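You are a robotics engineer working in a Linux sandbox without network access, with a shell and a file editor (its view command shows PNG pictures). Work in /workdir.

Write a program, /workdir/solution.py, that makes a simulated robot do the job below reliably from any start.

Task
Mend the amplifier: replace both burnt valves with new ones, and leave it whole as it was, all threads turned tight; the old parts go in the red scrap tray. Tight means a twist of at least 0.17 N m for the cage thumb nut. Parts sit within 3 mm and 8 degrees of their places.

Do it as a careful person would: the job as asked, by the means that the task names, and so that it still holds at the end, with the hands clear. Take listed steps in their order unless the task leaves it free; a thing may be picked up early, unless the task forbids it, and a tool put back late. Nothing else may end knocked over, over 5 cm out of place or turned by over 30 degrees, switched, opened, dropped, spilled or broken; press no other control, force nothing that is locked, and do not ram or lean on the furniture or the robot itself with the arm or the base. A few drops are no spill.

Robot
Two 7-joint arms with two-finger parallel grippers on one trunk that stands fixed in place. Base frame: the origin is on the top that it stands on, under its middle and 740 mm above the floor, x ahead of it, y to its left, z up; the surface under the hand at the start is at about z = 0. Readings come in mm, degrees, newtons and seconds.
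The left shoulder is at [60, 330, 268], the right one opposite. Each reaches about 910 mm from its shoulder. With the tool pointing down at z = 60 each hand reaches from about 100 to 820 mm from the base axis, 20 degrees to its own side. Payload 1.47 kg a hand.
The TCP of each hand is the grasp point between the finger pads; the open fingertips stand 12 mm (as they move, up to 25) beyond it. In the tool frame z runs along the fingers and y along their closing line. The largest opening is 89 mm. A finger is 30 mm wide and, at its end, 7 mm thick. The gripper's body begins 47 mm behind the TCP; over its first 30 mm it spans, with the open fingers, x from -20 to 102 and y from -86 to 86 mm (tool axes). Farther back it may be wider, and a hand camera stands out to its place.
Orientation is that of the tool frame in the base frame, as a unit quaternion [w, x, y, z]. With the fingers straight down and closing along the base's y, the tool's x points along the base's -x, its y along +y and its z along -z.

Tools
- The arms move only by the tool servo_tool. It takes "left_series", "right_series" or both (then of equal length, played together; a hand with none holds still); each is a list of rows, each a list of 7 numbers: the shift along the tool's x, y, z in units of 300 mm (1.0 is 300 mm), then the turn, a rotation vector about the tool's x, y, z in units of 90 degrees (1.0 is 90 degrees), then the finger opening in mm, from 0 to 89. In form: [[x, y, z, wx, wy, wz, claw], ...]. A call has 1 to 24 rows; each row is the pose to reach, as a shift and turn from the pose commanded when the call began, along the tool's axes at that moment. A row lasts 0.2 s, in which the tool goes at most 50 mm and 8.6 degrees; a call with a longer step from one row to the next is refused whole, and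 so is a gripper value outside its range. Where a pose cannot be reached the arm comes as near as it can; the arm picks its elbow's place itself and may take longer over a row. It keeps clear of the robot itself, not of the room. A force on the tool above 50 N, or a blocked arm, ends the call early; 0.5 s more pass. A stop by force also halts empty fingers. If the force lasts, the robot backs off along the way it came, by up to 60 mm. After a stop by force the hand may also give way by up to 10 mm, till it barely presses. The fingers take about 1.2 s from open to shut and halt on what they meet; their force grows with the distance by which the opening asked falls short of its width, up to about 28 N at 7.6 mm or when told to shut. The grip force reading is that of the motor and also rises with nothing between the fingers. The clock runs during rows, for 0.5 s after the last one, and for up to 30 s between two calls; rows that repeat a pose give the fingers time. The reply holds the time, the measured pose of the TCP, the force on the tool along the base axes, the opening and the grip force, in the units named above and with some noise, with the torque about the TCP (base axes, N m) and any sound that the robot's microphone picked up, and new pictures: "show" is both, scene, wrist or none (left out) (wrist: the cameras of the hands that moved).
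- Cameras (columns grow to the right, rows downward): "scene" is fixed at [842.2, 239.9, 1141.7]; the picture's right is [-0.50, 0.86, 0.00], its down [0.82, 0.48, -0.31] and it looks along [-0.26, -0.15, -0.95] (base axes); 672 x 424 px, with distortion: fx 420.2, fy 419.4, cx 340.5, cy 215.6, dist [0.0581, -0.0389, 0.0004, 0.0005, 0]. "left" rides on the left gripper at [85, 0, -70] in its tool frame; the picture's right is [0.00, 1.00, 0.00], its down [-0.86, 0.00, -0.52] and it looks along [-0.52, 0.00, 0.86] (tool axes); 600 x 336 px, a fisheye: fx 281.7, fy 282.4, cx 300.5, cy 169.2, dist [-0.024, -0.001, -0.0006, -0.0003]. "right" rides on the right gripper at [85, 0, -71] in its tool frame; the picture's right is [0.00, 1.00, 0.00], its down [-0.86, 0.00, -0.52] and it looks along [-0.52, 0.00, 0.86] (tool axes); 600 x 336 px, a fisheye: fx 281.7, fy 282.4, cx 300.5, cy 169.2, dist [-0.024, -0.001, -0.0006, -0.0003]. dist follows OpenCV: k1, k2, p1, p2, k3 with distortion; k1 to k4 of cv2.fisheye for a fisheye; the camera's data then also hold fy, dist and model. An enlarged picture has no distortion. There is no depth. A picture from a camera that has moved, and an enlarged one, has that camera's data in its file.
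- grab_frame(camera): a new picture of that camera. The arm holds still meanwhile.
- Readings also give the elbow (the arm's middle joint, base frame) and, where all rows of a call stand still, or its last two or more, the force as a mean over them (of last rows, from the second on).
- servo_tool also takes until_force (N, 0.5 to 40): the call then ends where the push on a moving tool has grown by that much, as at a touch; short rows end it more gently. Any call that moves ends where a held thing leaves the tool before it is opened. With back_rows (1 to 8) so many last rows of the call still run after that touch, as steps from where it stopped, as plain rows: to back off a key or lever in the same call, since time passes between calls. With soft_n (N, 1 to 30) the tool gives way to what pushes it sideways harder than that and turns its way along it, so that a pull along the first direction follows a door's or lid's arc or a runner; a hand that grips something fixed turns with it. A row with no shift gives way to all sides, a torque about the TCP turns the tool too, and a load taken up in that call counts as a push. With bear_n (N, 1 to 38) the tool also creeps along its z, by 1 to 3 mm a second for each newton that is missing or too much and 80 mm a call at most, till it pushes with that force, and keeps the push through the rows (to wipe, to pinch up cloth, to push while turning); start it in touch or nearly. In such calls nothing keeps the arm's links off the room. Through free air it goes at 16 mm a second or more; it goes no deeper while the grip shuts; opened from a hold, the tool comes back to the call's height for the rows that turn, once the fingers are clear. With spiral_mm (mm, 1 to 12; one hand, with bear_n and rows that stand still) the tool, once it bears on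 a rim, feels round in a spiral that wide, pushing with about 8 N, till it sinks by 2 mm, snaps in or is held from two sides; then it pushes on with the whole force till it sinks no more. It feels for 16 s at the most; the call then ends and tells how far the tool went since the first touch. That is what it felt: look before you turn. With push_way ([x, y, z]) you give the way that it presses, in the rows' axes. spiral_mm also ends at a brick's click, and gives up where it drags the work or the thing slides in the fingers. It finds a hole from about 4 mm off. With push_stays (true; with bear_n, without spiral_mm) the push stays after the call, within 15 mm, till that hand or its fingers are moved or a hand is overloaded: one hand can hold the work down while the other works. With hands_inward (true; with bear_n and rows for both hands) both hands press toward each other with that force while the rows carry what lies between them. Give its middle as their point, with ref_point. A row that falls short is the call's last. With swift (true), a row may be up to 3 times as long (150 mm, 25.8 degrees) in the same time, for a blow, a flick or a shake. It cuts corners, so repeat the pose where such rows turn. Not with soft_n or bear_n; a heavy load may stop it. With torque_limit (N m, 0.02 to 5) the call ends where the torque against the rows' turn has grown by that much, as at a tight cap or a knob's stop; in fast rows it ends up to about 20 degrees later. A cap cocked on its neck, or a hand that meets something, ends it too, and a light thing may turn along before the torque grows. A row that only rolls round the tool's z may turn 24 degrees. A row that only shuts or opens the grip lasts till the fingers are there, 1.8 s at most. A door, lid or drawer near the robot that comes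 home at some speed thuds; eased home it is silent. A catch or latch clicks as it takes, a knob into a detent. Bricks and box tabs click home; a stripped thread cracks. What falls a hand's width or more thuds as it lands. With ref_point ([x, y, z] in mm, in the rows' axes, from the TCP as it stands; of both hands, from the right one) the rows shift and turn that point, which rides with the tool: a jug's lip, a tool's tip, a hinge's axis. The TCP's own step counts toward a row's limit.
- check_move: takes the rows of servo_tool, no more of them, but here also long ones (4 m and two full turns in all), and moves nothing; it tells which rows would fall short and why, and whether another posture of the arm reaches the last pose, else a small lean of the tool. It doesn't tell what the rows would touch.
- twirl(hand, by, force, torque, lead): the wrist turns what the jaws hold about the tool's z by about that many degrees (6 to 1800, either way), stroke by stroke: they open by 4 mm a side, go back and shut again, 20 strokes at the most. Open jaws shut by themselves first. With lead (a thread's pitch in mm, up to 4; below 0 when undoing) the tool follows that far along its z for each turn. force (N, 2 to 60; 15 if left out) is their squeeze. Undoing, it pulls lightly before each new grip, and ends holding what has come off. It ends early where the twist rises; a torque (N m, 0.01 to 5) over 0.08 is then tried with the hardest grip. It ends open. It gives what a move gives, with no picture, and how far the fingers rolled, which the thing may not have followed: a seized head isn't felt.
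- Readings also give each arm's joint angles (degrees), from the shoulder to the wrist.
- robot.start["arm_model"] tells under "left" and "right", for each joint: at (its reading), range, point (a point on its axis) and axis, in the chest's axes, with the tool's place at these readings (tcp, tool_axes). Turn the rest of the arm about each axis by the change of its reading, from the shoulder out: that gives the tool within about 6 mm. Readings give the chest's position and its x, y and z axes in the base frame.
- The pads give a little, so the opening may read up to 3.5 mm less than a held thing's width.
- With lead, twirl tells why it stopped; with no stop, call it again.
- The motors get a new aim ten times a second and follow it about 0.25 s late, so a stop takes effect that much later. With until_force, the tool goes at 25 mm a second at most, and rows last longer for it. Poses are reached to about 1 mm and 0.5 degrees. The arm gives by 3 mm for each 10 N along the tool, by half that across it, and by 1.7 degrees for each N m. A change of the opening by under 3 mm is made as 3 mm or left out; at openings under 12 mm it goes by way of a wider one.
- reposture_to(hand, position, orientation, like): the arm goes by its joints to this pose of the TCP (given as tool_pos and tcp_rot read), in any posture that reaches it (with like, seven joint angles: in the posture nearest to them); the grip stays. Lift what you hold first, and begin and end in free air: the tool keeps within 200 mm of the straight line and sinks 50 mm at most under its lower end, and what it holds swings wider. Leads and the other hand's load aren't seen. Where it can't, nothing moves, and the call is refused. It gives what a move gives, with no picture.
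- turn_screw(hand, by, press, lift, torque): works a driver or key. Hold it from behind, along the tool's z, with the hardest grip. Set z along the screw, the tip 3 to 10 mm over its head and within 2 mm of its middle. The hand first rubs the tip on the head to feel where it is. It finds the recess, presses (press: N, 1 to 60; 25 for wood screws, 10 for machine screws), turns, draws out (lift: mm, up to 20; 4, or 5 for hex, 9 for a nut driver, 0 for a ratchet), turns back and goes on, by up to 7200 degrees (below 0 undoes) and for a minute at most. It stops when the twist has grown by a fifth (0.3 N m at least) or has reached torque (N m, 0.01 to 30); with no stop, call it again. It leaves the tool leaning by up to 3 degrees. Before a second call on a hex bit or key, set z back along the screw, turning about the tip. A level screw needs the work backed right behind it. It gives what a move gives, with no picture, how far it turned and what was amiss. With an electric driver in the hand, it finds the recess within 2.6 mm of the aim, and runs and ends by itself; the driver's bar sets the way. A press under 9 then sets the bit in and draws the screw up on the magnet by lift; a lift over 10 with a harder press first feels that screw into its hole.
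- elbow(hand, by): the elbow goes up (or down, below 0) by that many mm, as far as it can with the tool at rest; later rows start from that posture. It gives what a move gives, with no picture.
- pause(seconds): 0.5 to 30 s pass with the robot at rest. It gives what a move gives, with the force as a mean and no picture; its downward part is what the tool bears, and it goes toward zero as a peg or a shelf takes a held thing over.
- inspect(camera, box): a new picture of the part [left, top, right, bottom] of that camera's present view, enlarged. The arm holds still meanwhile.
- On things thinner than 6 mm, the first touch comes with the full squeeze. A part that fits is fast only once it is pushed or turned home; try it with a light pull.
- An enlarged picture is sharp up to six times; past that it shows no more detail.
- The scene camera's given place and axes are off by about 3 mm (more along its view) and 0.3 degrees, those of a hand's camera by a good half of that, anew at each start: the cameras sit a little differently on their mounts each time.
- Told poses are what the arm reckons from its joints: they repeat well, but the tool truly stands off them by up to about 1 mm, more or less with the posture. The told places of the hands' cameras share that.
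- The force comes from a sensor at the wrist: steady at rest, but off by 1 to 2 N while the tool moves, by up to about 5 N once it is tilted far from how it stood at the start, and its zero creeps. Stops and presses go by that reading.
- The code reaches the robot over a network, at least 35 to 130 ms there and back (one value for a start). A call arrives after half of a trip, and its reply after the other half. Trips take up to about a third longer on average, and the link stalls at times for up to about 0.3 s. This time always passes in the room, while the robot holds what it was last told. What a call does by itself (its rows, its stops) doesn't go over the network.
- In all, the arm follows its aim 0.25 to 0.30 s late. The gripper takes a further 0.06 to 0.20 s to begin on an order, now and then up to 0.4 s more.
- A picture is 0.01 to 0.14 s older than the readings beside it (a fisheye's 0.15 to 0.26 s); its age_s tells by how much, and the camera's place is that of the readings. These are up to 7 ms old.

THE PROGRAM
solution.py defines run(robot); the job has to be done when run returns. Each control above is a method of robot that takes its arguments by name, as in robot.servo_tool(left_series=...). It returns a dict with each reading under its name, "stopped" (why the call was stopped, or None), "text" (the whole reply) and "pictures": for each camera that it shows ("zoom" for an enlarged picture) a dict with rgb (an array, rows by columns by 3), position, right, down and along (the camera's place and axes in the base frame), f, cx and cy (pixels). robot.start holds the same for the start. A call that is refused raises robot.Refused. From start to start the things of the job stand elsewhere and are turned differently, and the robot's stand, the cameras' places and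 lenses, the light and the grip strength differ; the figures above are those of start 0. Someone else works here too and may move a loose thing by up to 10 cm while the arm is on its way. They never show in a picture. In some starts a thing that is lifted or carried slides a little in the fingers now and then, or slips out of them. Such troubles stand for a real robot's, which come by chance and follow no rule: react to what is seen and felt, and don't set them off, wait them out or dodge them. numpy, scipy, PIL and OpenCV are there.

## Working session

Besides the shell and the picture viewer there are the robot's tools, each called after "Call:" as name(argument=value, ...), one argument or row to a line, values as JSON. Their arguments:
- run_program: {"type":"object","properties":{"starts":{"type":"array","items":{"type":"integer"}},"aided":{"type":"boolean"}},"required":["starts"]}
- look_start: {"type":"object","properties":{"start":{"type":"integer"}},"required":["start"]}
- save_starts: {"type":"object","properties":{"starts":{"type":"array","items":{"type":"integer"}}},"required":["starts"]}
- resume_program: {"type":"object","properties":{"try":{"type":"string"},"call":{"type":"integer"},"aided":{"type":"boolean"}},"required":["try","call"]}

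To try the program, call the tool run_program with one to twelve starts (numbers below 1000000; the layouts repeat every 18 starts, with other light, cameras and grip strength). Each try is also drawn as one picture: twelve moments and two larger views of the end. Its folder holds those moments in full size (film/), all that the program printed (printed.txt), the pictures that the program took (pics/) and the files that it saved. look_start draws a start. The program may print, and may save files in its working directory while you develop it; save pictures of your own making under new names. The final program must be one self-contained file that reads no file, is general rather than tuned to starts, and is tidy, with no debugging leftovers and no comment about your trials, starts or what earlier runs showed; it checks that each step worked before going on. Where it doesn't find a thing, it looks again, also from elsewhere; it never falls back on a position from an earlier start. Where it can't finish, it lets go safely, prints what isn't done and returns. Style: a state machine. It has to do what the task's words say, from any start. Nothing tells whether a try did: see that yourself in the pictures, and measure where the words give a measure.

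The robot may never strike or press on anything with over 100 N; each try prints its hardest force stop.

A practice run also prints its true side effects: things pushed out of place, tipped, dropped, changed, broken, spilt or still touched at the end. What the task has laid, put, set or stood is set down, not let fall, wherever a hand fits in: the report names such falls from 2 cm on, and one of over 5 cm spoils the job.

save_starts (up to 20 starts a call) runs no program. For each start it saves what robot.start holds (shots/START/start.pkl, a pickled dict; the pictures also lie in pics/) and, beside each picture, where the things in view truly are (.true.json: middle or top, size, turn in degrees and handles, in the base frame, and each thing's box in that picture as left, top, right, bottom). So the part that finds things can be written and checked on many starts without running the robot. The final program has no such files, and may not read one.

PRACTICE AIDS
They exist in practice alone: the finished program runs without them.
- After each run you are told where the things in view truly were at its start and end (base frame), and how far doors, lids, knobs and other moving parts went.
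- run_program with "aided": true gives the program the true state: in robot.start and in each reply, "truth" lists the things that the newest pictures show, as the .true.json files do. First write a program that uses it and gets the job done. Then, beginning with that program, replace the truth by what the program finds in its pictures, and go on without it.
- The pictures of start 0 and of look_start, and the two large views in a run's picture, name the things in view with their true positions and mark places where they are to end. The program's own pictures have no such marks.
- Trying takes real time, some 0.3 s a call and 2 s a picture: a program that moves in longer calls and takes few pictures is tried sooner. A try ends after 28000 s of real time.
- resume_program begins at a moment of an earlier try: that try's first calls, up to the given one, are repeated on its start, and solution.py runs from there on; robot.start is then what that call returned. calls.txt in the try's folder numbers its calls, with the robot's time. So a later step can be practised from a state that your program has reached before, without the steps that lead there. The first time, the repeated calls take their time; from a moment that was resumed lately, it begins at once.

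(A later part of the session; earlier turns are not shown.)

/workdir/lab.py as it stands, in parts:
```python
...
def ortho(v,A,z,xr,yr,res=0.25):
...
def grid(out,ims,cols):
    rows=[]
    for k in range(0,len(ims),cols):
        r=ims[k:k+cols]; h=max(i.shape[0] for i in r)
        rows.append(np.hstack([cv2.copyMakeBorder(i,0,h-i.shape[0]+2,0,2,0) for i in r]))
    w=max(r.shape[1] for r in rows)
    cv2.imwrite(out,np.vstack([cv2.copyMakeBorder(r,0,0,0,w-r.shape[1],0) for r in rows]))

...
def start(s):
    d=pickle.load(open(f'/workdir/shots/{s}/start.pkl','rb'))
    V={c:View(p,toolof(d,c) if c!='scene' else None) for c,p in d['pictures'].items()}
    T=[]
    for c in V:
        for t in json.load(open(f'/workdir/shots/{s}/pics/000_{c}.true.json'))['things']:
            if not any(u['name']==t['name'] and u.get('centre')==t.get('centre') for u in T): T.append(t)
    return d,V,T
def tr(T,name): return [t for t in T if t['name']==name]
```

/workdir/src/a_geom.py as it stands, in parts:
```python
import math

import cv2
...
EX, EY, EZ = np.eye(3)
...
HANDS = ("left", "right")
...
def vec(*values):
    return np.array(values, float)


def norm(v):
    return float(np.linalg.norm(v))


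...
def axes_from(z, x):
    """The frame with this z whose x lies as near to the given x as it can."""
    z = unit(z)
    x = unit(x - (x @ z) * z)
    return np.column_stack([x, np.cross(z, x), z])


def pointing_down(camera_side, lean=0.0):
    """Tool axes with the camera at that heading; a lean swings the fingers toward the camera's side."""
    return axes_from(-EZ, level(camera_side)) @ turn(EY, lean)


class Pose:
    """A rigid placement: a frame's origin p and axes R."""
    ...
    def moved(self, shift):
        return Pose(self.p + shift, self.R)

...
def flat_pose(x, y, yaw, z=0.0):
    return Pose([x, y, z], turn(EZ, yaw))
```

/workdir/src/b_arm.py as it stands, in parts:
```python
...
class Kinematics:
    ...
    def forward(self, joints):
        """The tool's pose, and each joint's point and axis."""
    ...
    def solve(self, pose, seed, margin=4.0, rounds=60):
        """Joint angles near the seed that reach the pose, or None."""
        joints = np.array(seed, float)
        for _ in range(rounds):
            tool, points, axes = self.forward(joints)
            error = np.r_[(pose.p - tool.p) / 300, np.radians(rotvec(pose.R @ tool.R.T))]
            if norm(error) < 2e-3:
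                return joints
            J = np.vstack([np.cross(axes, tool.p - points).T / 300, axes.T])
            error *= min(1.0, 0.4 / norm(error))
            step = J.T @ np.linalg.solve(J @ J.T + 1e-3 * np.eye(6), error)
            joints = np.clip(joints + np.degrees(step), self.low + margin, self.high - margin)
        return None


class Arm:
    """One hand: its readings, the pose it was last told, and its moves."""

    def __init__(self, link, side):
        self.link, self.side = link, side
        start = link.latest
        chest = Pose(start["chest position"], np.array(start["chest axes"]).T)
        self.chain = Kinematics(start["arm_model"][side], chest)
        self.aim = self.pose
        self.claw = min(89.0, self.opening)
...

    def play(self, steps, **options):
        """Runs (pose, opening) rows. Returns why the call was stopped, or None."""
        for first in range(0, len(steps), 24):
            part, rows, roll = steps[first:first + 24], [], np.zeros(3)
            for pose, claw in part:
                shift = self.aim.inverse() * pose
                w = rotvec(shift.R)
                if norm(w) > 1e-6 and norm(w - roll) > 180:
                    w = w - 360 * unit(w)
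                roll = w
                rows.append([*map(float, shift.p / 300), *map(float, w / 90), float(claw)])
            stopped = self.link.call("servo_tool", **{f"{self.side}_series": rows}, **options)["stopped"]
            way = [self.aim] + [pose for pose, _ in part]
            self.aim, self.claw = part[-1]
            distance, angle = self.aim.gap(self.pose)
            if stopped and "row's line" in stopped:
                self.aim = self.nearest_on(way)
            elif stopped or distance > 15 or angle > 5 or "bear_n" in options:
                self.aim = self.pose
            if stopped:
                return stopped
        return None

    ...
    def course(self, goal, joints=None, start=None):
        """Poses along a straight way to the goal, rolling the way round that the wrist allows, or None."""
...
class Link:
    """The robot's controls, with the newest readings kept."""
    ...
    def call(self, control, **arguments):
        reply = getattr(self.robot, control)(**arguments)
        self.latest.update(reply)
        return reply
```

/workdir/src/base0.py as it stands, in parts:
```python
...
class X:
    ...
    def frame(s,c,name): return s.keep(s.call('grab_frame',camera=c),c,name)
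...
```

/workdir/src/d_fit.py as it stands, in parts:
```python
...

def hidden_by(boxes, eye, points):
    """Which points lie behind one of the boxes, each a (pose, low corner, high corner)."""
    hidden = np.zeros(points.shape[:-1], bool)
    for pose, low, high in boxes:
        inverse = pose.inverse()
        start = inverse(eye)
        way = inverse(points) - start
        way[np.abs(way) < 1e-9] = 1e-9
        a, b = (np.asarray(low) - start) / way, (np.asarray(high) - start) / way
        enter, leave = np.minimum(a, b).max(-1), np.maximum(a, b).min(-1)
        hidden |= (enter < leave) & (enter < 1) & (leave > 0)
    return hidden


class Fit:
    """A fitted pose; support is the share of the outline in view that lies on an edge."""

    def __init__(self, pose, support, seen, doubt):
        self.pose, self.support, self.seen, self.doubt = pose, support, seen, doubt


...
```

```bash
cd /workdir; cat src/e5.py src/e6.py lab.py pk.py
```

```text
def unscrew(link, L, n):
    L.travel(Pose([n[0], n[1], 215], pointing_down(L.aim.yaw if L.aim.p[2] < 300 else 0)), claw=34)
    lo, hi = L.roll_room()
    L.play(L.rolls(L.aim, hi - 6, 34))
    top = Pose([n[0], n[1], 170], L.aim.R)
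    L.go(top); L.settle(top)
    for k in range(10):
        a = L.roll_room()[0] + 4 if k == 0 else a
        start = L.aim
        st = [(start, 10)] + L.rolls(start, a, 10, advance=1.0 * a / 360)
        end = st[-1][0]
        if k >= 5:
            L.play(st + [(end.advanced(-3), 10)] * 3)
            if L.force[2] > -2: break
            L.play([(end, 10), (end, 33)] + L.rolls(end, -a, 33))
        else:
            L.play(st)
            L.play([(end, 33)] + L.rolls(end, -a, 33))
    print('strokes', k + 1, a)
    L.go(L.aim.advanced(-15), step=8)

def run(robot):
    link = Link(robot); L, R = Arm(link, 'left'), Arm(link, 'right')
    cage = things(link, 'valve cage')[0]; yaw = cage['yaw']
    A = flat_pose(*cage['centre'][:2], yaw)
    nuts = sorted([np.array(t['centre']) for t in things(link, 'cage thumb nut')], key=lambda p: -p[1])
    L.travel(Pose([A.p[0] + 20, A.p[1], 330], pointing_down(yaw - 90)))
    link.call('grab_frame', camera='left')
    zoom_at(link, 'left', A([0, 0, 80]), 190)
    for i, n in enumerate(nuts):
        for side in (0, 120, -120):
            L.travel(Pose([n[0], n[1], 215], pointing_down(side)), claw=60)
            zoom_at(link, 'left', n, 22)
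        unscrew(link, L, n)
        spot = A([140 * (1 - 2 * i), 0, 0])
        L.travel(Pose([spot[0], spot[1], L.aim.p[2]], pointing_down(yaw - 90 if i else yaw - 90)))
        zoom_at(link, 'left', A([140 * (1 - 2 * i), 0, 100]), 70)
        L.go(Pose([spot[0], spot[1], 150], L.aim.R))
        L.go(Pose([spot[0], spot[1], 110], L.aim.R), step=5, until_force=3)
        L.grip(40)
        L.go(Pose([spot[0], spot[1], 215], L.aim.R))
        zoom_at(link, 'left', A([140 * (1 - 2 * i), 0, 100]), 50); show(link, 'cage thumb nut')
        ck(link, f'nut{i}', (L, R), A=(A.p, A.R))
    L.travel(Pose(A([0, 0, 215]), pointing_down(yaw)), claw=75)
    zoom_at(link, 'left', A([0, 0, 140]), 110)
    L.go(Pose(A([0, 0, 135]), L.aim.R)); L.grip(30)
    link.call('grab_frame', camera='left')
    L.go(Pose(A([0, 0, 155]), L.aim.R), step=6)
    L.go(Pose(A([0, 0, 260]), L.aim.R), step=25)
    zoom_at(link, 'left', L.pose.p, 110); show(link, 'valve cage')
    zoom_at(link, 'scene', A([0, 0, 150]), 200)
    L.travel(Pose([400, -50, 260], pointing_down(90)))
    L.go(Pose([400, -50, 100], L.aim.R)); L.go(Pose([400, -50, 70], L.aim.R), step=5, until_force=3)
    L.grip(75); L.go(Pose([400, -50, 260], L.aim.R))
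    ck(link, 'cage', (L, R), A=(A.p, A.R))
    L.travel(Pose(A([0, 0, 260]), pointing_down(yaw - 90)))
    zoom_at(link, 'left', A([0, 0, 90]), 110); show(link, 'valve cage')
def run(robot):
    link = Link(robot); L, R = Arm(link, 'left'), Arm(link, 'right')
    A = Pose(*restore(link, '009_start17/ck_cage.pkl', (L, R))['A']); yaw = A.yaw
    R.travel(Pose([430, -260, 330], pointing_down(180)))
    for i, s in enumerate((26, -26)):
        L.travel(Pose(A([s, 0, 200]), pointing_down(yaw if i == 0 else yaw + 180)), claw=46)
        zoom_at(link, 'left', A([s, 0, 90]), 60)
        top = Pose(A([s, 0, 116]), L.aim.R)
        L.go(top); L.settle(top, tries=1)
        L.grip(15)
        for k in range(8):
            L.go(L.aim.advanced(-3), rest=1)
            if L.pose.p[2] > 130: break
        link.call('grab_frame', camera='left'); show(link, 'burnt valve'); show(link, 'amplifier chassis')
        L.go(Pose(A([s, 0, 260]), L.aim.R))
        zoom_at(link, 'left', L.pose.advanced(30).p, 50)
        if i == 0:
            L.travel(Pose([540, -60, 300], pointing_down(45)))
            for pos, lean in (([480, -190, 230], 60), ([470, -180, 130], 90)):
                R.travel(Pose(pos, pointing_down(65, lean)))
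                zoom_at(link, 'right', L.pose.advanced(45).p, 45)
            R.travel(Pose([430, -260, 330], pointing_down(0)))
        tray = things(link, 'red scrap tray'); 
        T = flat_pose(674, 464, 98)
        L.travel(Pose(T([0, 0, 260]), pointing_down(-45)))
        Rr = pointing_down(-45, 55)
        g = Pose(T([40 * (1 - 2 * i), 0, 3 + 60]), Rr).advanced(-32)
        L.travel(g.moved([0, 0, 40]))
        L.go(g); L.go(g.moved([0, 0, -45]), step=5, until_force=2)
        link.call('grab_frame', camera='left')
        L.grip(50); L.go(L.aim.advanced(-70)); L.go(L.aim.moved([0, 0, 150]))
        link.call('grab_frame', camera='left'); show(link, 'burnt valve')
    ck(link, 'empty', (L, R), A=(A.p, A.R))
    for side in (yaw - 90, yaw):
        L.travel(Pose(A([0, 0, 260]), pointing_down(side)), claw=80)
        zoom_at(link, 'left', A([0, 0, 90]), 110)
        L.travel(Pose(A([26, 0, 150]), pointing_down(side)), claw=60 if side == yaw else 30)
        zoom_at(link, 'left', A([26, 0, 53]), 25)
        L.travel(Pose(A([0, 0, 260]), pointing_down(side)))
import glob,pickle,sys,json
def use(*names):
    g=globals()
    for n in names: exec(compile(open(f'/workdir/src/{n}.py').read(),n,'exec'),g)
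use('a_geom','b_arm','c_view','d_fit')
def rec(run,n): return pickle.load(open(glob.glob(f'/workdir/runs/{run}*')[0]+f'/p{n:03d}.pkl','rb'))
def toolof(st,h):
    w,x,y,z=st[h+'_tcp_rot']; return Pose(st[h+'_tool_pos'],Rotation.from_quat([x,y,z,w]).as_matrix())
def view(run,n):
    d=rec(run,n); return View(d['pic'],toolof(d['state'],d['camera']) if d['camera']!='scene' else None)
def ortho(v,A,z,xr,yr,res=0.25):
    xs=np.arange(xr[0],xr[1],res); ys=np.arange(yr[1],yr[0],-res)
    X,Y=np.meshgrid(xs,ys); P=A(np.stack([X,Y,np.full_like(X,z)],-1))
    im=sample(v.rgb,v.project(P))[:,:,::-1].copy()
    for x in range(int(math.ceil(xr[0]/10))*10,int(xr[1]),10):
        u=int((x-xr[0])/res); cv2.line(im,(u,0),(u,6),(0,255,0),1)
        if x%20==0: cv2.putText(im,str(x),(u-10,18),0,.35,(0,255,0),1)
    for y in range(int(math.ceil(yr[0]/10))*10,int(yr[1]),10):
        u=int((yr[1]-y)/res); cv2.line(im,(0,u),(6,u),(0,255,0),1)
        if y%20==0: cv2.putText(im,str(y),(8,u+4),0,.35,(0,255,0),1)
    return im
def grid(out,ims,cols):
    rows=[]
    for k in range(0,len(ims),cols):
        r=ims[k:k+cols]; h=max(i.shape[0] for i in r)
        rows.append(np.hstack([cv2.copyMakeBorder(i,0,h-i.shape[0]+2,0,2,0) for i in r]))
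    w=max(r.shape[1] for r in rows)
    cv2.imwrite(out,np.vstack([cv2.copyMakeBorder(r,0,0,0,w-r.shape[1],0) for r in rows]))

def draw(v,outline,pose,im=None,col=(0,255,0),screens=()):
    im=v.rgb[:,:,::-1].copy() if im is None else im
    P=pose(outline(pose.inverse()(v.pose.p))[:,:3])
    P=P[~hidden_by(list(screens)+v.screens,v.pose.p,P)]
    for u in v.project(P):
        if np.all(np.abs(u)<5000): cv2.circle(im,(int(round(u[0]*16)),int(round(u[1]*16))),14,col,-1,cv2.LINE_AA,4)
    return im
def start(s):
    d=pickle.load(open(f'/workdir/shots/{s}/start.pkl','rb'))
    V={c:View(p,toolof(d,c) if c!='scene' else None) for c,p in d['pictures'].items()}
    T=[]
    for c in V:
        for t in json.load(open(f'/workdir/shots/{s}/pics/000_{c}.true.json'))['things']:
            if not any(u['name']==t['name'] and u.get('centre')==t.get('centre') for u in T): T.append(t)
    return d,V,T
def tr(T,name): return [t for t in T if t['name']==name]
import sys,pickle,cv2,numpy as np
# pk.py out cols scale run n1 n2 ... : montage of saved pictures
out,cols,sc,run=sys.argv[1],int(sys.argv[2]),float(sys.argv[3]),sys.argv[4]
ims=[]
for n in sys.argv[5:]:
    r=run
    if ':' in n: r,n=n.split(':')
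    import glob; r=glob.glob(f'/workdir/runs/{r}*')[0]
    i=pickle.load(open(f'{r}/p{int(n):03d}.pkl','rb'))['pic']['rgb'][:,:,::-1].copy()
    i=cv2.resize(i,None,fx=sc,fy=sc,interpolation=cv2.INTER_AREA if sc<1 else cv2.INTER_CUBIC)
    cv2.putText(i,n,(3,14),0,.5,(0,255,0),1); ims.append(i)
rows=[]
for k in range(0,len(ims),cols):
    r=ims[k:k+cols]; h=max(i.shape[0] for i in r)
    rows.append(np.hstack([cv2.copyMakeBorder(i,0,h-i.shape[0]+2,0,2,0) for i in r]))
w=max(r.shape[1] for r in rows)
cv2.imwrite(out,np.vstack([cv2.copyMakeBorder(r,0,0,0,w-r.shape[1],0) for r in rows]))
```

View /workdir/start0/pics/000_scene.png

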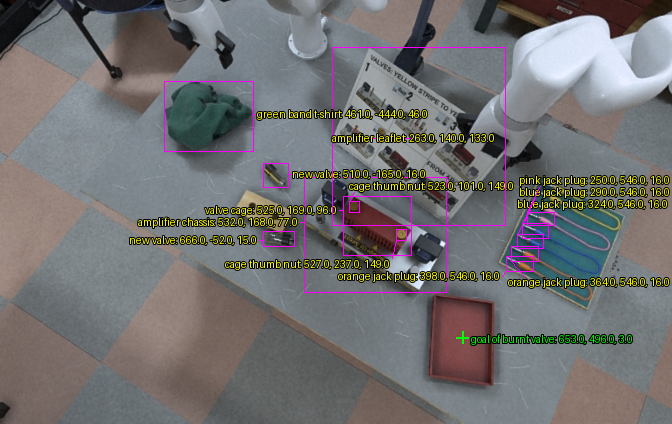

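```bash
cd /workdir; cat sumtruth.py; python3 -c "
from lab import *
d,V,T=start(0)
for t in T: print(t)
print(d.keys())
print(d['arm_model']['left'])
print({k:(v if k!='rgb' else v.shape) for k,v in d['pictures']['left'].items()})
"; ls runs runs/010_start17 | head -60
```

```text
import json,pickle
for s in range(18):
    T=json.load(open(f'shots/{s}/pics/000_scene.true.json'))['things']
    d=pickle.load(open(f'shots/{s}/start.pkl','rb'))
    print('---',s,'cam',d['pictures']['scene']['position'],d['pictures']['scene']['f'],'L',d['left_tool_pos'],'R',d['right_tool_pos'], d['chest position'])
    for t in T:
        print('   ',t['name'],t.get('centre',t.get('top')),t.get('size'),t.get('yaw'),t.get('tilt'))
{'name': 'amplifier chassis', 'centre': [532.0, 168.0, 77.0], 'size': [360.0, 163.0, 153.0], 'yaw': 88.0, 'tilt': 0, 'foot_top_z': [0.0, 153.0], 'box': [304, 177, 446, 292]}
{'name': 'valve cage', 'centre': [525.0, 169.0, 96.0], 'size': [168.0, 52.0, 92.0], 'yaw': 88.0, 'tilt': 0, 'foot_top_z': [50.0, 143.0], 'box': [343, 196, 411, 255]}
{'name': 'new valve', 'centre': [510.0, -165.0, 16.0], 'size': [32.0, 32.0, 88.0], 'yaw': -17.0, 'tilt': 92, 'foot_top_z': [-8.0, 40.0], 'box': [263, 163, 288, 187]}
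{'name': 'new valve', 'centre': [666.0, -52.0, 15.0], 'size': [32.0, 32.0, 88.0], 'yaw': 9.0, 'tilt': 92, 'foot_top_z': [-5.0, 36.0], 'box': [263, 231, 294, 246]}
{'name': 'cage thumb nut', 'centre': [523.0, 101.0, 149.0], 'size': [25.0, 25.0, 12.0], 'yaw': 88.0, 'tilt': 0, 'foot_top_z': [143.0, 155.0], 'box': [349, 201, 359, 212]}
{'name': 'cage thumb nut', 'centre': [527.0, 237.0, 149.0], 'size': [25.0, 25.0, 12.0], 'yaw': 88.0, 'tilt': 0, 'foot_top_z': [143.0, 155.0], 'box': [396, 229, 406, 240]}
{'name': 'burnt valve', 'centre': [524.0, 143.0, 84.0], 'size': [32.0, 32.0, 88.0], 'yaw': 88.0, 'tilt': 0, 'foot_top_z': [40.0, 128.0]}
{'name': 'burnt valve', 'centre': [526.0, 195.0, 84.0], 'size': [32.0, 32.0, 88.0], 'yaw': 88.0, 'tilt': 0, 'foot_top_z': [40.0, 128.0]}
{'name': 'red scrap tray', 'top': [653.0, 496.0, 3.0], 'size': [142.0, 192.0], 'yaw': 113.0}
{'name': 'amplifier leaflet', 'centre': [263.0, 140.0, 133.0], 'size': [420.0, 193.0, 265.0], 'yaw': 81.0, 'tilt': 0, 'foot_top_z': [0.0, 265.0], 'box': [332, 47, 505, 225]}
{'name': 'green band t-shirt', 'centre': [461.0, -444.0, 46.0], 'corners': [[381.0, -539.0, 5.0], [507.0, -562.0, 10.0], [548.0, -357.0, 67.0], [366.0, -342.0, 15.0]], 'top_z': 141.0, 'own_corners': [[363.0, -401.0, 2.0], [395.0, -420.0, 1.0], [365.0, -484.0, 30.0], [365.0, -469.0, 4.0]], 'lies_open': 0.13, 'neck': [520.0, -465.0, 79.0], 'box': [164, 81, 253, 151]}
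{'name': 'orange jack plug', 'centre': [364.0, 546.0, 16.0], 'size': [14.0, 14.0, 72.0], 'yaw': 0.0, 'tilt': 90, 'foot_top_z': [9.0, 23.0], 'box': [511, 246, 538, 261]}
{'name': 'blue jack plug', 'centre': [324.0, 546.0, 16.0], 'size': [14.0, 14.0, 72.0], 'yaw': 178.0, 'tilt': 90, 'foot_top_z': [9.0, 23.0], 'box': [517, 234, 543, 248]}
{'name': 'orange jack plug', 'centre': [398.0, 546.0, 16.0], 'size': [14.0, 14.0, 72.0], 'yaw': 1.0, 'tilt': 90, 'foot_top_z': [9.0, 23.0], 'box': [506, 256, 533, 271]}
{'name': 'blue jack plug', 'centre': [290.0, 546.0, 16.0], 'size': [14.0, 14.0, 72.0], 'yaw': 1.0, 'tilt': 90, 'foot_top_z': [9.0, 23.0], 'box': [522, 223, 548, 238]}
{'name': 'pink jack plug', 'centre': [250.0, 546.0, 16.0], 'size': [14.0, 14.0, 72.0], 'yaw': 178.0, 'tilt': 90, 'foot_top_z': [9.0, 23.0], 'box': [527, 212, 554, 225]}
dict_keys(['stopped', 'text', 'time_s', 'left_tool_pos', 'left_tcp_rot', 'left_wrist_force', 'left_wrist_torque', 'left_opening', 'left_grip_force', 'left_joint angles', 'left_elbow', 'right_tool_pos', 'right_tcp_rot', 'right_wrist_force', 'right_wrist_torque', 'right_opening', 'right_grip_force', 'right_joint angles', 'right_elbow', 'chest position', 'chest axes', 'pictures', 'arm_model'])
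{'at': [68.69, -52.75, -36.16, 125.84, -28.5, 99.57, -140.39], 'range': [[-175.0, 175.0], [-116.0, 118.0], [-175.0, 175.0], [-3.0, 181.0], [-175.0, 175.0], [-95.0, 178.0], [-175.0, 175.0]], 'point': [[60.0, 330.0, 0.0], [60.0, 330.0, 0.0], [-24.8, 547.3, 177.4], [13.4, 534.6, 211.1], [288.2, 354.7, 335.4], [288.2, 354.7, 335.4], [346.8, 306.3, 238.4]], 'axis': [[0.0, 0.0, -1.0], [0.9316, 0.3635, 0.0], [0.2893, -0.7415, -0.6053], [0.6223, 0.6262, -0.4697], [-0.759, 0.6294, -0.1665], [0.6382, 0.7699, 0.0009], [-0.0008, -0.0005, 1.0]], 'slides': [False, False, False, False, False, False, False], 'tcp': [346.9, 306.3, 88.6], 'tool_axes': [[-1.0, 0.0009, -0.0008], [0.0009, 1.0, 0.0005], [0.0008, 0.0005, -1.0]]}
{'position': array([261.4, 306.3, 427. ]), 'right': array([ 3.e-04,  1.e+00, -1.e-04]), 'down': array([ 8.558e-01, -1.000e-04,  5.172e-01]), 'along': array([ 5.172e-01, -2.000e-04, -8.558e-01]), 'f': 281.7, 'cx': 300.5, 'cy': 169.2, 'fy': 282.4, 'dist': array([-0.024 , -0.001 , -0.0006, -0.0003]), 'model': 'fisheye', 'age_s': 0.256, 'rgb': (336, 600, 3)}
runs:
002_start12
003_start6
005_start11
005_start6
006_start11
007_start11
008_start17
009_start17
010_start17

runs/010_start17:
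calls.txt
ck_empty.pkl
film
film.png
p098.pkl
p099.pkl
p108.pkl
p110.pkl
p111.pkl
p114.pkl
p115.pkl
p117.pkl
p118.pkl
p124.pkl
p128.pkl
p130.pkl
p131.pkl
p140.pkl
p142.pkl
p143.pkl
p148.pkl
p152.pkl
p154.pkl
p155.pkl
p157.pkl
p158.pkl
p161.pkl
p162.pkl
p164.pkl
p165.pkl
pics
printed.txt
solution.py
```

```bash
cd /workdir; python3 -c "
from lab import *
for s in range(18):
    d,V,T=start(s)
    c=tr(T,'valve cage')[0]; t=tr(T,'red scrap tray')[0]; l=tr(T,'amplifier leaflet')[0]
    other=[(x['name'][:12],x.get('centre')) for x in T if not any(k in x['name'] for k in ('valve','amplifier','tray','jack','cage'))]
    print(s,'amp',c['centre'][:2],c['yaw'],'tray',t['top'][:2],t['yaw'],'leaf',l['centre'][:2],l['yaw'],'nv',[(v['centre'],v['yaw'],v['tilt']) for v in tr(T,'new valve')],other, len([x for x in T if 'jack' in x['name']]))
"; ls runs/002_start12 runs/002_start12/pics runs/003_start6 runs/003_start6/pics
```

```text
0 amp [525.0, 169.0] 88.0 tray [653.0, 496.0] 113.0 leaf [263.0, 140.0] 81.0 nv [([510.0, -165.0, 16.0], -17.0, 92), ([666.0, -52.0, 15.0], 9.0, 92)] [('green band t', [461.0, -444.0, 46.0])] 5
1 amp [615.0, 133.0] 58.0 tray [689.0, 432.0] 85.0 leaf [281.0, 25.0] 95.0 nv [([673.0, -112.0, 15.0], 22.0, 92), ([691.0, -235.0, 15.0], -13.0, 92)] [] 0
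2 amp [562.0, 87.0] 102.0 tray [575.0, 414.0] 71.0 leaf [213.0, -21.0] 93.0 nv [([523.0, -355.0, 16.0], 41.0, 92), ([583.0, -237.0, 54.0], 80.0, 0)] [] 0
3 amp [489.0, 57.0] 112.0 tray [615.0, 391.0] 94.0 leaf [217.0, -18.0] 86.0 nv [([608.0, -277.0, 54.0], 85.0, 0), ([518.0, -187.0, 16.0], -98.0, 93)] [] 0
4 amp [495.0, 39.0] 85.0 tray [609.0, 380.0] 96.0 leaf [281.0, -77.0] 92.0 nv [([685.0, -267.0, 15.0], 175.0, 92), ([624.0, -250.0, 54.0], 87.0, 0)] [] 6
5 amp [564.0, 68.0] 65.0 tray [590.0, 374.0] 79.0 leaf [236.0, 110.0] 92.0 nv [([580.0, -267.0, 54.0], 90.0, 0), ([634.0, -249.0, 16.0], 161.0, 92)] [] 4
6 amp [579.0, 64.0] 98.0 tray [612.0, 371.0] 96.0 leaf [221.0, 31.0] 105.0 nv [([596.0, -294.0, 54.0], 87.0, 0), ([601.0, -220.0, 54.0], 87.0, 0)] [] 0
7 amp [537.0, 83.0] 135.0 tray [552.0, 415.0] 92.0 leaf [226.0, 91.0] 92.0 nv [([654.0, -310.0, 15.0], -76.0, 92), ([458.0, -209.0, 16.0], -50.0, 92)] [] 5
8 amp [456.0, 96.0] 89.0 tray [559.0, 403.0] 90.0 leaf [167.0, 6.0] 91.0 nv [([545.0, -296.0, 54.0], 95.0, 0), ([659.0, -199.0, 15.0], -90.0, 92)] [] 0
9 amp [515.0, 125.0] 74.0 tray [680.0, 431.0] 87.0 leaf [269.0, 163.0] 87.0 nv [([650.0, -261.0, 54.0], 98.0, 0), ([713.0, -220.0, 16.0], -9.0, 93)] [('green band t', [461.0, -494.0, 46.0])] 0
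10 amp [497.0, 79.0] 68.0 tray [518.0, 426.0] 82.0 leaf [231.0, 126.0] 93.0 nv [([643.0, -322.0, 15.0], -29.0, 92), ([492.0, -335.0, 15.0], -72.0, 92)] [] 0
11 amp [469.0, 80.0] 92.0 tray [581.0, 387.0] 104.0 leaf [222.0, 22.0] 75.0 nv [([544.0, -262.0, 54.0], 79.0, 0), ([558.0, -189.0, 54.0], 79.0, 0)] [] 2
12 amp [529.0, 140.0] 82.0 tray [565.0, 472.0] 55.0 leaf [274.0, 146.0] 84.0 nv [([590.0, -282.0, 15.0], -99.0, 92), ([591.0, -75.0, 15.0], 91.0, 92)] [('green band t', [461.0, -494.0, 46.0])] 2
13 amp [561.0, 68.0] 88.0 tray [563.0, 417.0] 55.0 leaf [220.0, 0.0] 83.0 nv [([665.0, -236.0, 15.0], -3.0, 92), ([604.0, -138.0, 40.0], -40.0, 36)] [] 0
14 amp [611.0, 25.0] 74.0 tray [622.0, 369.0] 58.0 leaf [269.0, 104.0] 92.0 nv [([573.0, -300.0, 15.0], -1.0, 92), ([631.0, -416.0, 15.0], -92.0, 92)] [] 6
15 amp [647.0, 93.0] 85.0 tray [589.0, 417.0] 85.0 leaf [219.0, 76.0] 94.0 nv [([601.0, -313.0, 54.0], 95.0, 0), ([480.0, -233.0, 15.0], -79.0, 92)] [] 5
16 amp [591.0, 62.0] 113.0 tray [557.0, 385.0] 88.0 leaf [234.0, 44.0] 101.0 nv [([572.0, -324.0, 15.0], 81.0, 92), ([634.0, -165.0, 15.0], 178.0, 92)] [] 0
17 amp [651.0, 166.0] 92.0 tray [674.0, 464.0] 98.0 leaf [278.0, 229.0] 96.0 nv [([578.0, -137.0, 15.0], -7.0, 92), ([690.0, -87.0, 15.0], -8.0, 92)] [('green band t', [461.0, -444.0, 46.0])] 5
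runs/002_start12:
amp.pkl
amp.png
calls.txt
film
film.png
l1.pkl
l1.png
l1z.pkl
l1z.png
leaflet.pkl
leaflet.png
leaflet2.pkl
leaflet2.png
pics
printed.txt
r1.pkl
r1.png
r1z.pkl
r1z.png
solution.py
valves.pkl
valves.png

runs/002_start12/pics:
000_left.json
000_left.png
000_right.json
000_right.png
000_scene.json
000_scene.png
001_zoom.json
001_zoom.png
002_zoom.json
002_zoom.png
003_zoom.json
003_zoom.png
005_right.json
005_right.png
006_zoom.json
006_zoom.png
010_left.json
010_left.png
011_zoom.json
011_zoom.png
013_zoom.json
013_zoom.png

runs/003_start6:
a.pkl
a.png
b.pkl
b.png
c.pkl
c.png
calls.txt
d.pkl
d.png
film
film.png
pics
printed.txt
solution.py

runs/003_start6/pics:
000_left.json
000_left.png
000_right.json
000_right.png
000_scene.json
000_scene.png
006_right.json
006_right.png
008_right.json
008_right.png
013_zoom.json
013_zoom.png
016_right.json
016_right.png
```

```bash
cd /workdir; python3 - <<'E'
from lab import *
ims=[]
for s in range(18):
    d,V,T=start(s)
    im=ortho(V['scene'],flat_pose(0,0,0),10,(300,860),(-560,200),res=2.4)
    cv2.putText(im,str(s),(40,40),0,.8,(0,255,255),2)
    ims.append(im)
grid('v/a.png',ims,6)
E
```

```text
(no output)
```

View /workdir/v/a.png

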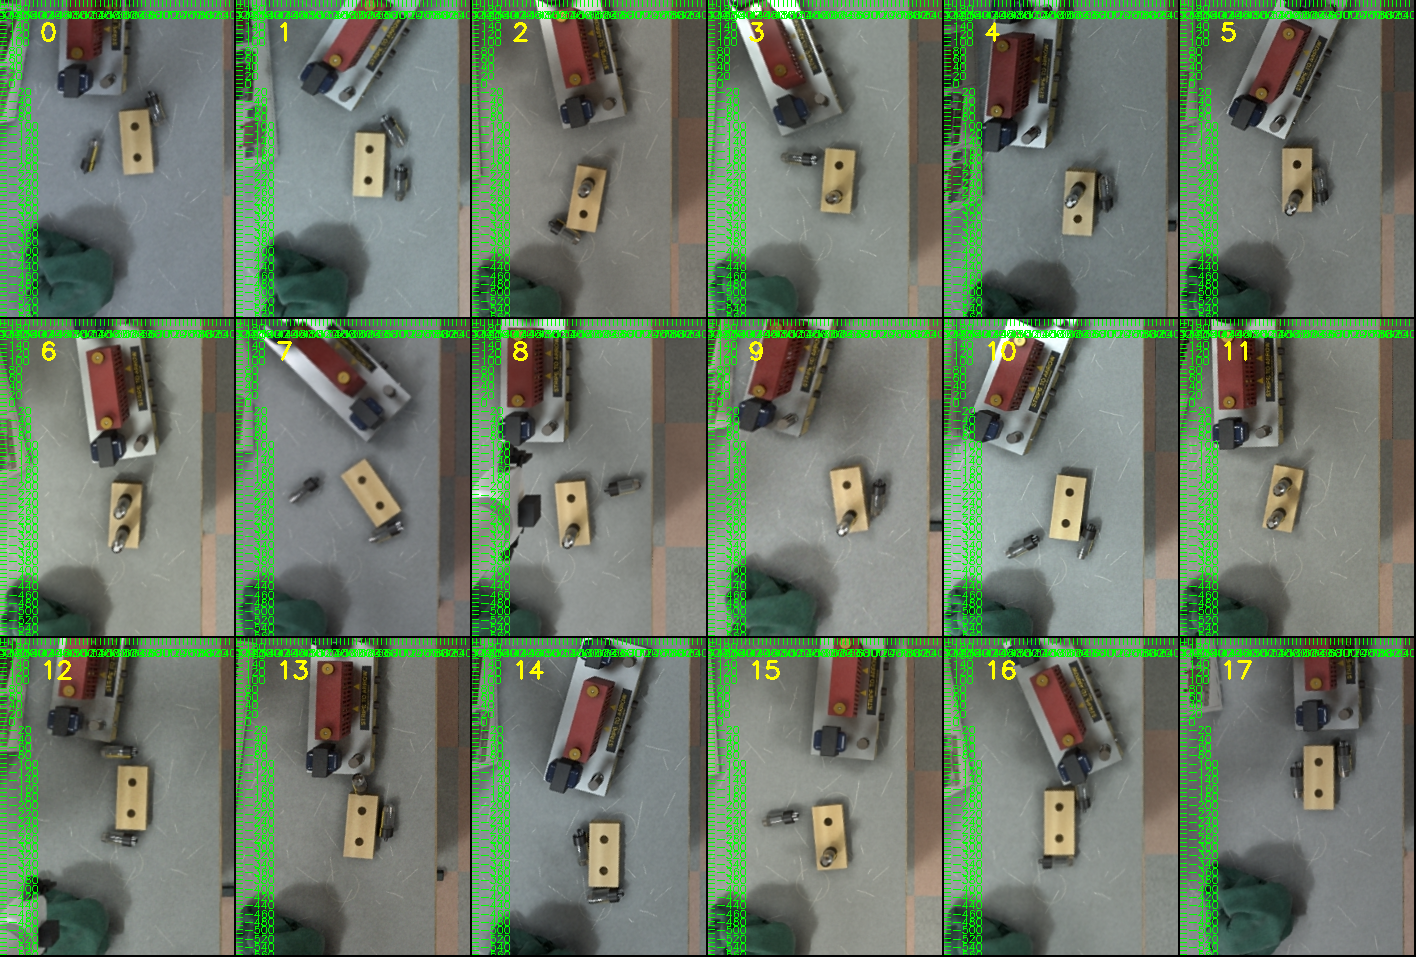

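```bash
cd /workdir
cat > src/c_view.py <<'E'
# ---------------------------------------------------------------- pictures

def ramp(value, low, high):
    return np.clip((value - low) / (high - low), 0, 1)


def sample(image, uv):
    """Bilinear samples of an image at pixel places of any shape."""
    flat = uv.reshape(-1, 2).astype(np.float32)
    count = len(flat)
    padded = np.zeros((math.ceil(max(count, 1) / 1024) * 1024, 2), np.float32)
    padded[:count] = flat
    values = cv2.remap(image, padded.reshape(-1, 1024, 2), None, cv2.INTER_LINEAR, borderMode=cv2.BORDER_REPLICATE)
    return values.reshape(-1, *image.shape[2:])[:count].reshape(uv.shape[:-1] + image.shape[2:])


class View:
    """A picture with its camera, the pose of the tool that carried it and the boxes that may hide things in it."""

    def __init__(self, picture, tool=None, screens=()):
        self.rgb = np.asarray(picture["rgb"])
        self.size = vec(self.rgb.shape[1], self.rgb.shape[0])
        u, _, vt = np.linalg.svd(np.column_stack([picture[k] for k in ("right", "down", "along")]))
        self.pose = Pose(picture["position"], u @ vt)
        self.f = vec(picture["f"], picture.get("fy", picture["f"]))
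        self.centre = vec(picture["cx"], picture["cy"])
        self.model, self.dist = picture.get("model"), picture.get("dist")
        self.tool, self.screens, self.blurred = tool, list(screens), {}

    def placed(self, pose):
        """The same picture, taken as seen from another camera pose."""
        view = copy.copy(self)
        view.pose = pose
        return view

    def project(self, points):
        c = (np.asarray(points, float) - self.pose.p) @ self.pose.R
        if self.model == "fisheye":
            r = np.maximum(np.hypot(c[..., 0], c[..., 1]), 1e-9)
            a = np.minimum(np.arctan2(r, c[..., 2]), 1.8)
            xy = c[..., :2] * (a * np.polyval([*self.dist[::-1], 1], a * a) / r)[..., None]
        else:
            xy = c[..., :2] / np.maximum(c[..., 2:], 1e-3)
            if self.model == "radial":
                k1, k2, p1, p2, k3 = self.dist
                x, y = xy[..., 0], xy[..., 1]
                r2 = np.minimum(x * x + y * y, 1.6)
                gain = 1 + k1 * r2 + k2 * r2 ** 2 + k3 * r2 ** 3
                xy = np.stack([x * gain + 2 * p1 * x * y + p2 * (r2 + 2 * x * x),
                               y * gain + p1 * (r2 + 2 * y * y) + 2 * p2 * x * y], -1)
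        return xy * self.f + self.centre

    def within(self, uv, border=1.0):
        inside = np.all((uv >= border) & (uv <= self.size - 1 - border), axis=-1)
        if self.model == "fisheye":
            inside &= np.linalg.norm((uv - self.centre) / self.f, axis=-1) < 1.03
        return inside

    def sees(self, points, screens=()):
        """The points' pixels, and which of them are in sight."""
        uv = self.project(points)
        seen = self.within(uv)
        seen[seen] = ~hidden_by(self.screens + list(screens), self.pose.p, points[seen])
        return uv, seen

    def scale(self, point):
        """Pixels to the millimetre at that point."""
        offset = point - self.pose.p
        return self.f[0] / (norm(offset) if self.model == "fisheye" else max(offset @ self.pose.R[:, 2], 1.0))

    def softened(self, blur):
        """The picture's logarithm, blurred, so that edges count by their contrast."""
        key = round(blur, 1)
        if key not in self.blurred:
            self.blurred[key] = cv2.GaussianBlur(np.log(self.rgb.astype(np.float32) + 20), (0, 0), key)
        return self.blurred[key]


class Camera:
    """The scene camera, or one that rides on an arm; error is how far it sits off its told place, in tool axes."""

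    def __init__(self, link, name, arms):
        self.link, self.name, self.arms, self.arm = link, name, arms, arms.get(name)
        self.error = np.zeros(3)
        self.lens = View(link.latest["pictures"][name])
        self.mount = self.arm.pose.inverse() * self.lens.pose if self.arm else None

    def view_of(self, picture):
        screens = [box for arm in self.arms.values() for box in arm.shape(with_camera=arm is not self.arm)]
        view = View(picture, self.arm.pose if self.arm else None, screens)
        return view.placed(view.pose.moved(view.tool.R @ self.error)) if self.arm else view

    def whole(self):
        return self.view_of(self.link.call("grab_frame", camera=self.name)["pictures"][self.name])

    def close_up(self, point, radius):
        """An enlarged picture of a ball round the point."""
        lens = self.lens.placed(self.arm.pose * self.mount) if self.arm else self.lens
        half = min(max(16.0, radius * lens.scale(point)), lens.size[0] / 2)
        middle = np.clip(lens.project(point), 16, lens.size - 16)
        box = np.r_[np.maximum(middle - half, 0), np.minimum(middle + half, lens.size)]
        return self.view_of(self.link.call("inspect", camera=self.name, box=[int(v) for v in box])["pictures"]["zoom"])

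    def vantage(self, point, axes, distance, slant=18.0):
        """The tool's pose with these axes that shows the point from that far, clear of the fingers."""
        ray = vec(-math.sin(math.radians(slant)), 0, math.cos(math.radians(slant)))
        return Pose(point - axes @ (self.mount.p + distance * ray), axes)


E
python3 - <<'E'
import re
s=open('/workdir/src/a_geom.py').read()
s=s.replace("import math\n","import copy\nimport math\n")
s=s.rstrip('\n')+'''


# A box is a (pose, low corner, high corner).

def box(pose, xs, ys, zs):
    return pose, vec(min(xs), min(ys), min(zs)), vec(max(xs), max(ys), max(zs))


def rod(a, b, radius):
    way = b - a
    return box(Pose(a, axes_from(way, np.cross(way, EZ + 0.01 * EX))), (-radius, radius), (-radius, radius),
               (-radius / 2, norm(way) + radius / 2))


def hidden_by(boxes, eye, points):
    """Which points lie behind one of the boxes, seen from the eye."""
    hidden = np.zeros(points.shape[:-1], bool)
    for pose, low, high in boxes:
        inverse = pose.inverse()
        start = inverse(eye)
        way = inverse(points) - start
        way[np.abs(way) < 1e-9] = 1e-9
        a, b = (low - start) / way, (high - start) / way
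        enter, leave = np.minimum(a, b).max(-1), np.maximum(a, b).min(-1)
        hidden |= (enter < leave) & (enter < 1) & (leave > 0)
    return hidden


def distance_to(boxes, points):
    """How far each point is from the nearest box; negative inside one."""
    nearest = np.full(points.shape[:-1], np.inf)
    for pose, low, high in boxes:
        beyond = np.abs(pose.inverse()(points) - (low + high) / 2) - (high - low) / 2
        nearest = np.minimum(nearest, np.linalg.norm(np.maximum(beyond, 0), axis=-1) + np.minimum(beyond.max(-1), 0))
    return nearest


'''
open('/workdir/src/a_geom.py','w').write(s)
s=open('/workdir/src/d_fit.py').read()
a=s.index('def hidden_by'); b=s.index('class Fit')
open('/workdir/src/d_fit.py','w').write(s[:a]+s[b:])
s=open('/workdir/src/b_arm.py').read()
s=s.replace('''            step = J.T @ np.linalg.solve(J @ J.T + 1e-3 * np.eye(6), error)
''','''            for _ in range(2):
                step = J.T @ np.linalg.solve(J @ J.T + 1e-3 * np.eye(6), error)
                J = J * (np.where(step > 0, self.high - joints, joints - self.low) > margin + 0.01)
''')
s=s.replace('''class Arm:
''','''def fingertip(opening):
    """How far the fingertips stand beyond the TCP."""
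    return math.sqrt(55 ** 2 - (opening / 2 - 9) ** 2) - 29.3


def gripper_points(opening):
    """Points on the skin of the gripper and its camera, in the tool frame."""
    pad, tip = opening / 2, fingertip(opening)
    finger = [(pad, tip), (pad + 3.5, tip), (pad, tip - 8), (pad, tip - 20)]
    finger += [(pad + 7 + 0.43 * back, tip - back) for back in (0, 3, 7, 12, 20, 30, 40, 50, 61)]
    points = [(x, side * y, z) for y, z in finger for side in (-1, 1) for x in (-15, -7.5, 0, 7.5, 15)]
    points += [(x, y * (pad + 41), z) for x in (-20, 0, 20) for y in np.linspace(-1, 1, 7) for z in (-47, -75)]
    points += [(38 * math.cos(a), 55 * math.sin(a), z) for a in np.arange(12) * math.pi / 6 for z in (-80, -115, -150)]
    points += [(x, y, z) for x in (50, 68, 85, 102) for y in (-25, 0, 25) for z in (-50, -100)]
    return np.array(points)


class Arm:
''')
s=s.replace('''    def play(self, steps''','''    def shape(self, with_camera=True):
        """Boxes round the arm as it stands."""
        tool, pad, tip = self.pose, self.opening / 2, fingertip(self.opening)
        points = self.chain.forward(self.joints)[1]
        boxes = [rod(points[a], points[b], radius) for a, b, radius in ((0, 2, 62), (3, 4, 58), (4, 6, 52))]
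        boxes += [rod(points[0] * (1, 1, 0), points[0], 65), box(tool, (-38, 38), (-60, 60), (-150, -55))]
        for side in (-1, 1):
            boxes.append(box(tool, (-17, 17), (side * (pad - 1), side * (pad + 10)), (tip - 40, tip + 1.5)))
            boxes.append(box(tool, (-18, 18), (side * pad, side * (pad + 38)), (-60, tip - 30)))
        if with_camera:
            boxes.append(box(tool, (30, 104), (-30, 30), (-120, -47)))
        return boxes

    def play(self, steps''')
open('/workdir/src/b_arm.py','w').write(s)
E
cat > src/dev.py <<'E'
# ---- development only
import time, pickle, os, json
_call = Link.call
def _traced(self, control, **k):
    t = time.time(); t0 = self.latest['time_s']
    r = _call(self, control, **k)
    self.n = getattr(self, 'n', 0) + 1
    hs = [h for h in HANDS if h + '_series' in k or k.get('hand') == h]
    s = f"#{self.n} t={self.latest['time_s']:.1f} ({time.time()-t:.0f}r) {control[:6]}"
    for h in hs:
        L = self.latest
        s += f" {h[0]}[{len(k.get(h+'_series',[]))}] {L[h+'_tool_pos']} F{L[h+'_wrist_force']} T{L[h+'_wrist_torque']} op {L[h+'_opening']}/{L[h+'_grip_force']} j7 {L[h+'_joint angles'][6]}"
    ex = [l[:200] for l in r['text'].split('\n') if l and not l.startswith(('left_', 'right_', 'chest', 'time_s', 'left joints', 'right joints', 'truth'))]
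    if control in ('inspect', 'grab_frame'):
        key = 'zoom' if control == 'inspect' else k['camera']
        s += ' ' + k['camera']; ex = []
        pickle.dump({'pic': r['pictures'][key], 'camera': k['camera'], 'state': {a: b for a, b in self.latest.items() if a not in ('pictures', 'arm_model')}}, open(f'p{self.n:03d}.pkl', 'wb'))
    with open('trace.txt', 'a') as f: print(s, *ex, file=f)
    return r
Link.call = _traced
def note(*a):
    with open('trace.txt', 'a') as f: print('  ', *a, file=f)
def things(link, name): return [t for t in link.latest.get('truth', []) if t['name'] == name]
def show(link, name): note('truth', name, [(t.get('centre'), t['yaw'], t.get('tilt')) for t in things(link, name)])
E
cat > src/e7.py <<'E'
def run(robot):
    link = Link(robot); arms = {h: Arm(link, h) for h in HANDS}; L, R = arms['left'], arms['right']
    cams = {n: Camera(link, n, arms) for n in ('scene', 'left', 'right')}
    pickle.dump(dict(robot.start), open('start.pkl', 'wb'))
    cage = things(link, 'valve cage')[0]; A = flat_pose(*cage['centre'][:2], cage['yaw'])
    valves = [np.array(t['centre']) for t in things(link, 'new valve')]
    def visit(arm, pose):
        c = arm.course(pose)
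        if c is None: note('no course', pose.p); return False
        arm.play([(p, 89) for p in c[0] + c[0][-1:] * 2], swift=True); return True
    mid = np.mean(valves, 0) * (1, 1, 0)
    visit(R, cams['right'].vantage(mid, pointing_down(100), 400))
    cams['right'].close_up(mid, 260)
    for v in valves:
        for side in (70, -70):
            if visit(R, cams['right'].vantage(v, pointing_down(side), 240)):
                cams['right'].close_up(v, 90)
    if robot.start['left_tool_pos'][0] % 1 < 2:
        n = A([68, 0, 154.5])
        visit(L, cams['left'].vantage(A([0, 0, 100]), pointing_down(A.yaw - 90), 330))
        cams['left'].close_up(A([0, 0, 80]), 230)
        for side in (-90, 90):
            visit(L, cams['left'].vantage(n, pointing_down(A.yaw - 90 + side), 150, 30))
            cams['left'].close_up(n, 28)
    cams['scene'].close_up(vec(550, -100, 0), 380)
E
cat > mk.sh <<'E'
#!/bin/bash
# mk.sh name... : solution.py = library + named parts
cd /workdir/src; cat a_geom.py b_arm.py c_view.py d_fit.py $(for n in "$@"; do echo $n.py; done) > ../solution.py; python3 -m py_compile ../solution.py
E
chmod +x mk.sh; ./mk.sh dev e7
```

```text
(no output)
```

Call:
run_program(
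  starts=[22,30],
  aided=true,
)

```text
start 22: the program ran to its end; ended at 21 s after 17 calls; force stops 0; side effects: none; picture: runs/011_start22/film.png
truly, at the start (base frame, mm): amplifier chassis middle [502.0, 38.0, 77.0], turned 85.0 degrees; valve cage middle [495.0, 39.0, 96.0], turned 85.0 degrees; new valve middle [685.0, -267.0, 15.0], turned 175.0 degrees; new valve middle [624.0, -250.0, 54.0], turned 87.0 degrees; cage thumb nut middle [489.0, -29.0, 149.0], turned 85.0 degrees; cage thumb nut middle [502.0, 106.0, 149.0], turned 85.0 degrees; burnt valve middle [493.0, 13.0, 84.0], turned 85.0 degrees; burnt valve middle [498.0, 65.0, 84.0], turned 85.0 degrees; red scrap tray top [609.0, 380.0, 3.0], turned 96.0 degrees; amplifier leaflet middle [281.0, -77.0, 133.0], turned 92.0 degrees
truly, at the end (base frame, mm): amplifier chassis middle [502.0, 38.0, 77.0], turned 85.0 degrees; valve cage middle [495.0, 39.0, 96.0], turned 85.0 degrees; new valve middle [685.0, -267.0, 15.0], turned 175.0 degrees; new valve middle [624.0, -250.0, 54.0], turned 87.0 degrees; cage thumb nut middle [489.0, -29.0, 149.0], turned 85.0 degrees; cage thumb nut middle [502.0, 106.0, 149.0], turned 85.0 degrees; burnt valve middle [493.0, 13.0, 84.0], turned 85.0 degrees; burnt valve middle [498.0, 65.0, 84.0], turned 85.0 degrees; red scrap tray top [609.0, 380.0, 3.0], turned 96.0 degrees; valve block middle [622.0, -287.0, 12.0], turned 87.0 degrees; amplifier leaflet middle [281.0, -77.0, 133.0], turned 92.0 degrees; red scrap tray middle [609.0, 380.0, 15.0], turned 96.0 degrees; orange jack plug middle [398.0, 396.0, 16.0], turned 1.0 degrees; orange jack plug middle [364.0, 396.0, 16.0], turned 0.0 degrees; blue jack plug middle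 [324.0, 396.0, 16.0], turned 178.0 degrees; green band t-shirt middle [461.0, -594.0, 46.0], its own corners (two of the hem, then the upper outer ends) [[363.0, -551.0, 2.0], [395.0, -570.0, 1.0], [365.0, -634.0, 30.0], [365.0, -619.0, 4.0]], the middle of its top edge [520.0, -615.0, 79.0], 13% lying open

start 30: the program ran to its end; ended at 23 s after 17 calls; force stops 0; side effects: none; picture: runs/011_start30/film.png
truly, at the start (base frame, mm): amplifier chassis middle [536.0, 140.0, 77.0], turned 82.0 degrees; valve cage middle [529.0, 140.0, 96.0], turned 82.0 degrees; new valve middle [590.0, -282.0, 15.0], turned -99.0 degrees; new valve middle [591.0, -75.0, 15.0], turned 91.0 degrees; cage thumb nut middle [520.0, 73.0, 149.0], turned 82.0 degrees; cage thumb nut middle [539.0, 208.0, 149.0], turned 82.0 degrees; burnt valve middle [526.0, 115.0, 84.0], turned 82.0 degrees; burnt valve middle [533.0, 166.0, 84.0], turned 82.0 degrees; red scrap tray top [565.0, 472.0, 3.0], turned 55.0 degrees; amplifier leaflet middle [274.0, 146.0, 133.0], turned 84.0 degrees; green band t-shirt middle [461.0, -494.0, 46.0], its own corners (two of the hem, then the upper outer ends) [[363.0, -451.0, 2.0], [395.0, -470.0, 1.0], [365.0, -534.0, 30.0], [365.0, -519.0, 4.0]], the middle of its top edge [520.0, -515.0, 79.0], 13% lying open; orange jack plug middle [398.0, 496.0, 16.0], turned 1.0 degrees; orange jack plug middle [364.0, 496.0, 16.0], turned 0.0 degrees; blue jack plug middle [324.0, 496.0, 16.0], turned 178.0 degrees; blue jack plug middle [290.0, 496.0, 16.0], turned 1.0 degrees; red scrap tray middle [565.0, 472.0, 15.0], turned 55.0 degrees
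truly, at the end (base frame, mm): amplifier chassis middle [536.0, 140.0, 77.0], turned 82.0 degrees; valve cage middle [529.0, 140.0, 96.0], turned 82.0 degrees; new valve middle [590.0, -282.0, 15.0], turned -99.0 degrees; new valve middle [591.0, -75.0, 15.0], turned 91.0 degrees; cage thumb nut middle [520.0, 73.0, 149.0], turned 82.0 degrees; cage thumb nut middle [539.0, 208.0, 149.0], turned 82.0 degrees; burnt valve middle [526.0, 115.0, 84.0], turned 82.0 degrees; burnt valve middle [533.0, 166.0, 84.0], turned 82.0 degrees; red scrap tray top [565.0, 472.0, 3.0], turned 55.0 degrees; valve block middle [622.0, -183.0, 12.0], turned 88.0 degrees; amplifier leaflet middle [274.0, 146.0, 133.0], turned 84.0 degrees; red scrap tray middle [565.0, 472.0, 15.0], turned 55.0 degrees; orange jack plug middle [398.0, 496.0, 16.0], turned 1.0 degrees; orange jack plug middle [364.0, 496.0, 16.0], turned 0.0 degrees; blue jack plug middle [324.0, 496.0, 16.0], turned 178.0 degrees; blue jack plug middle [290.0, 496.0, 16.0], turned 1.0 degrees
```

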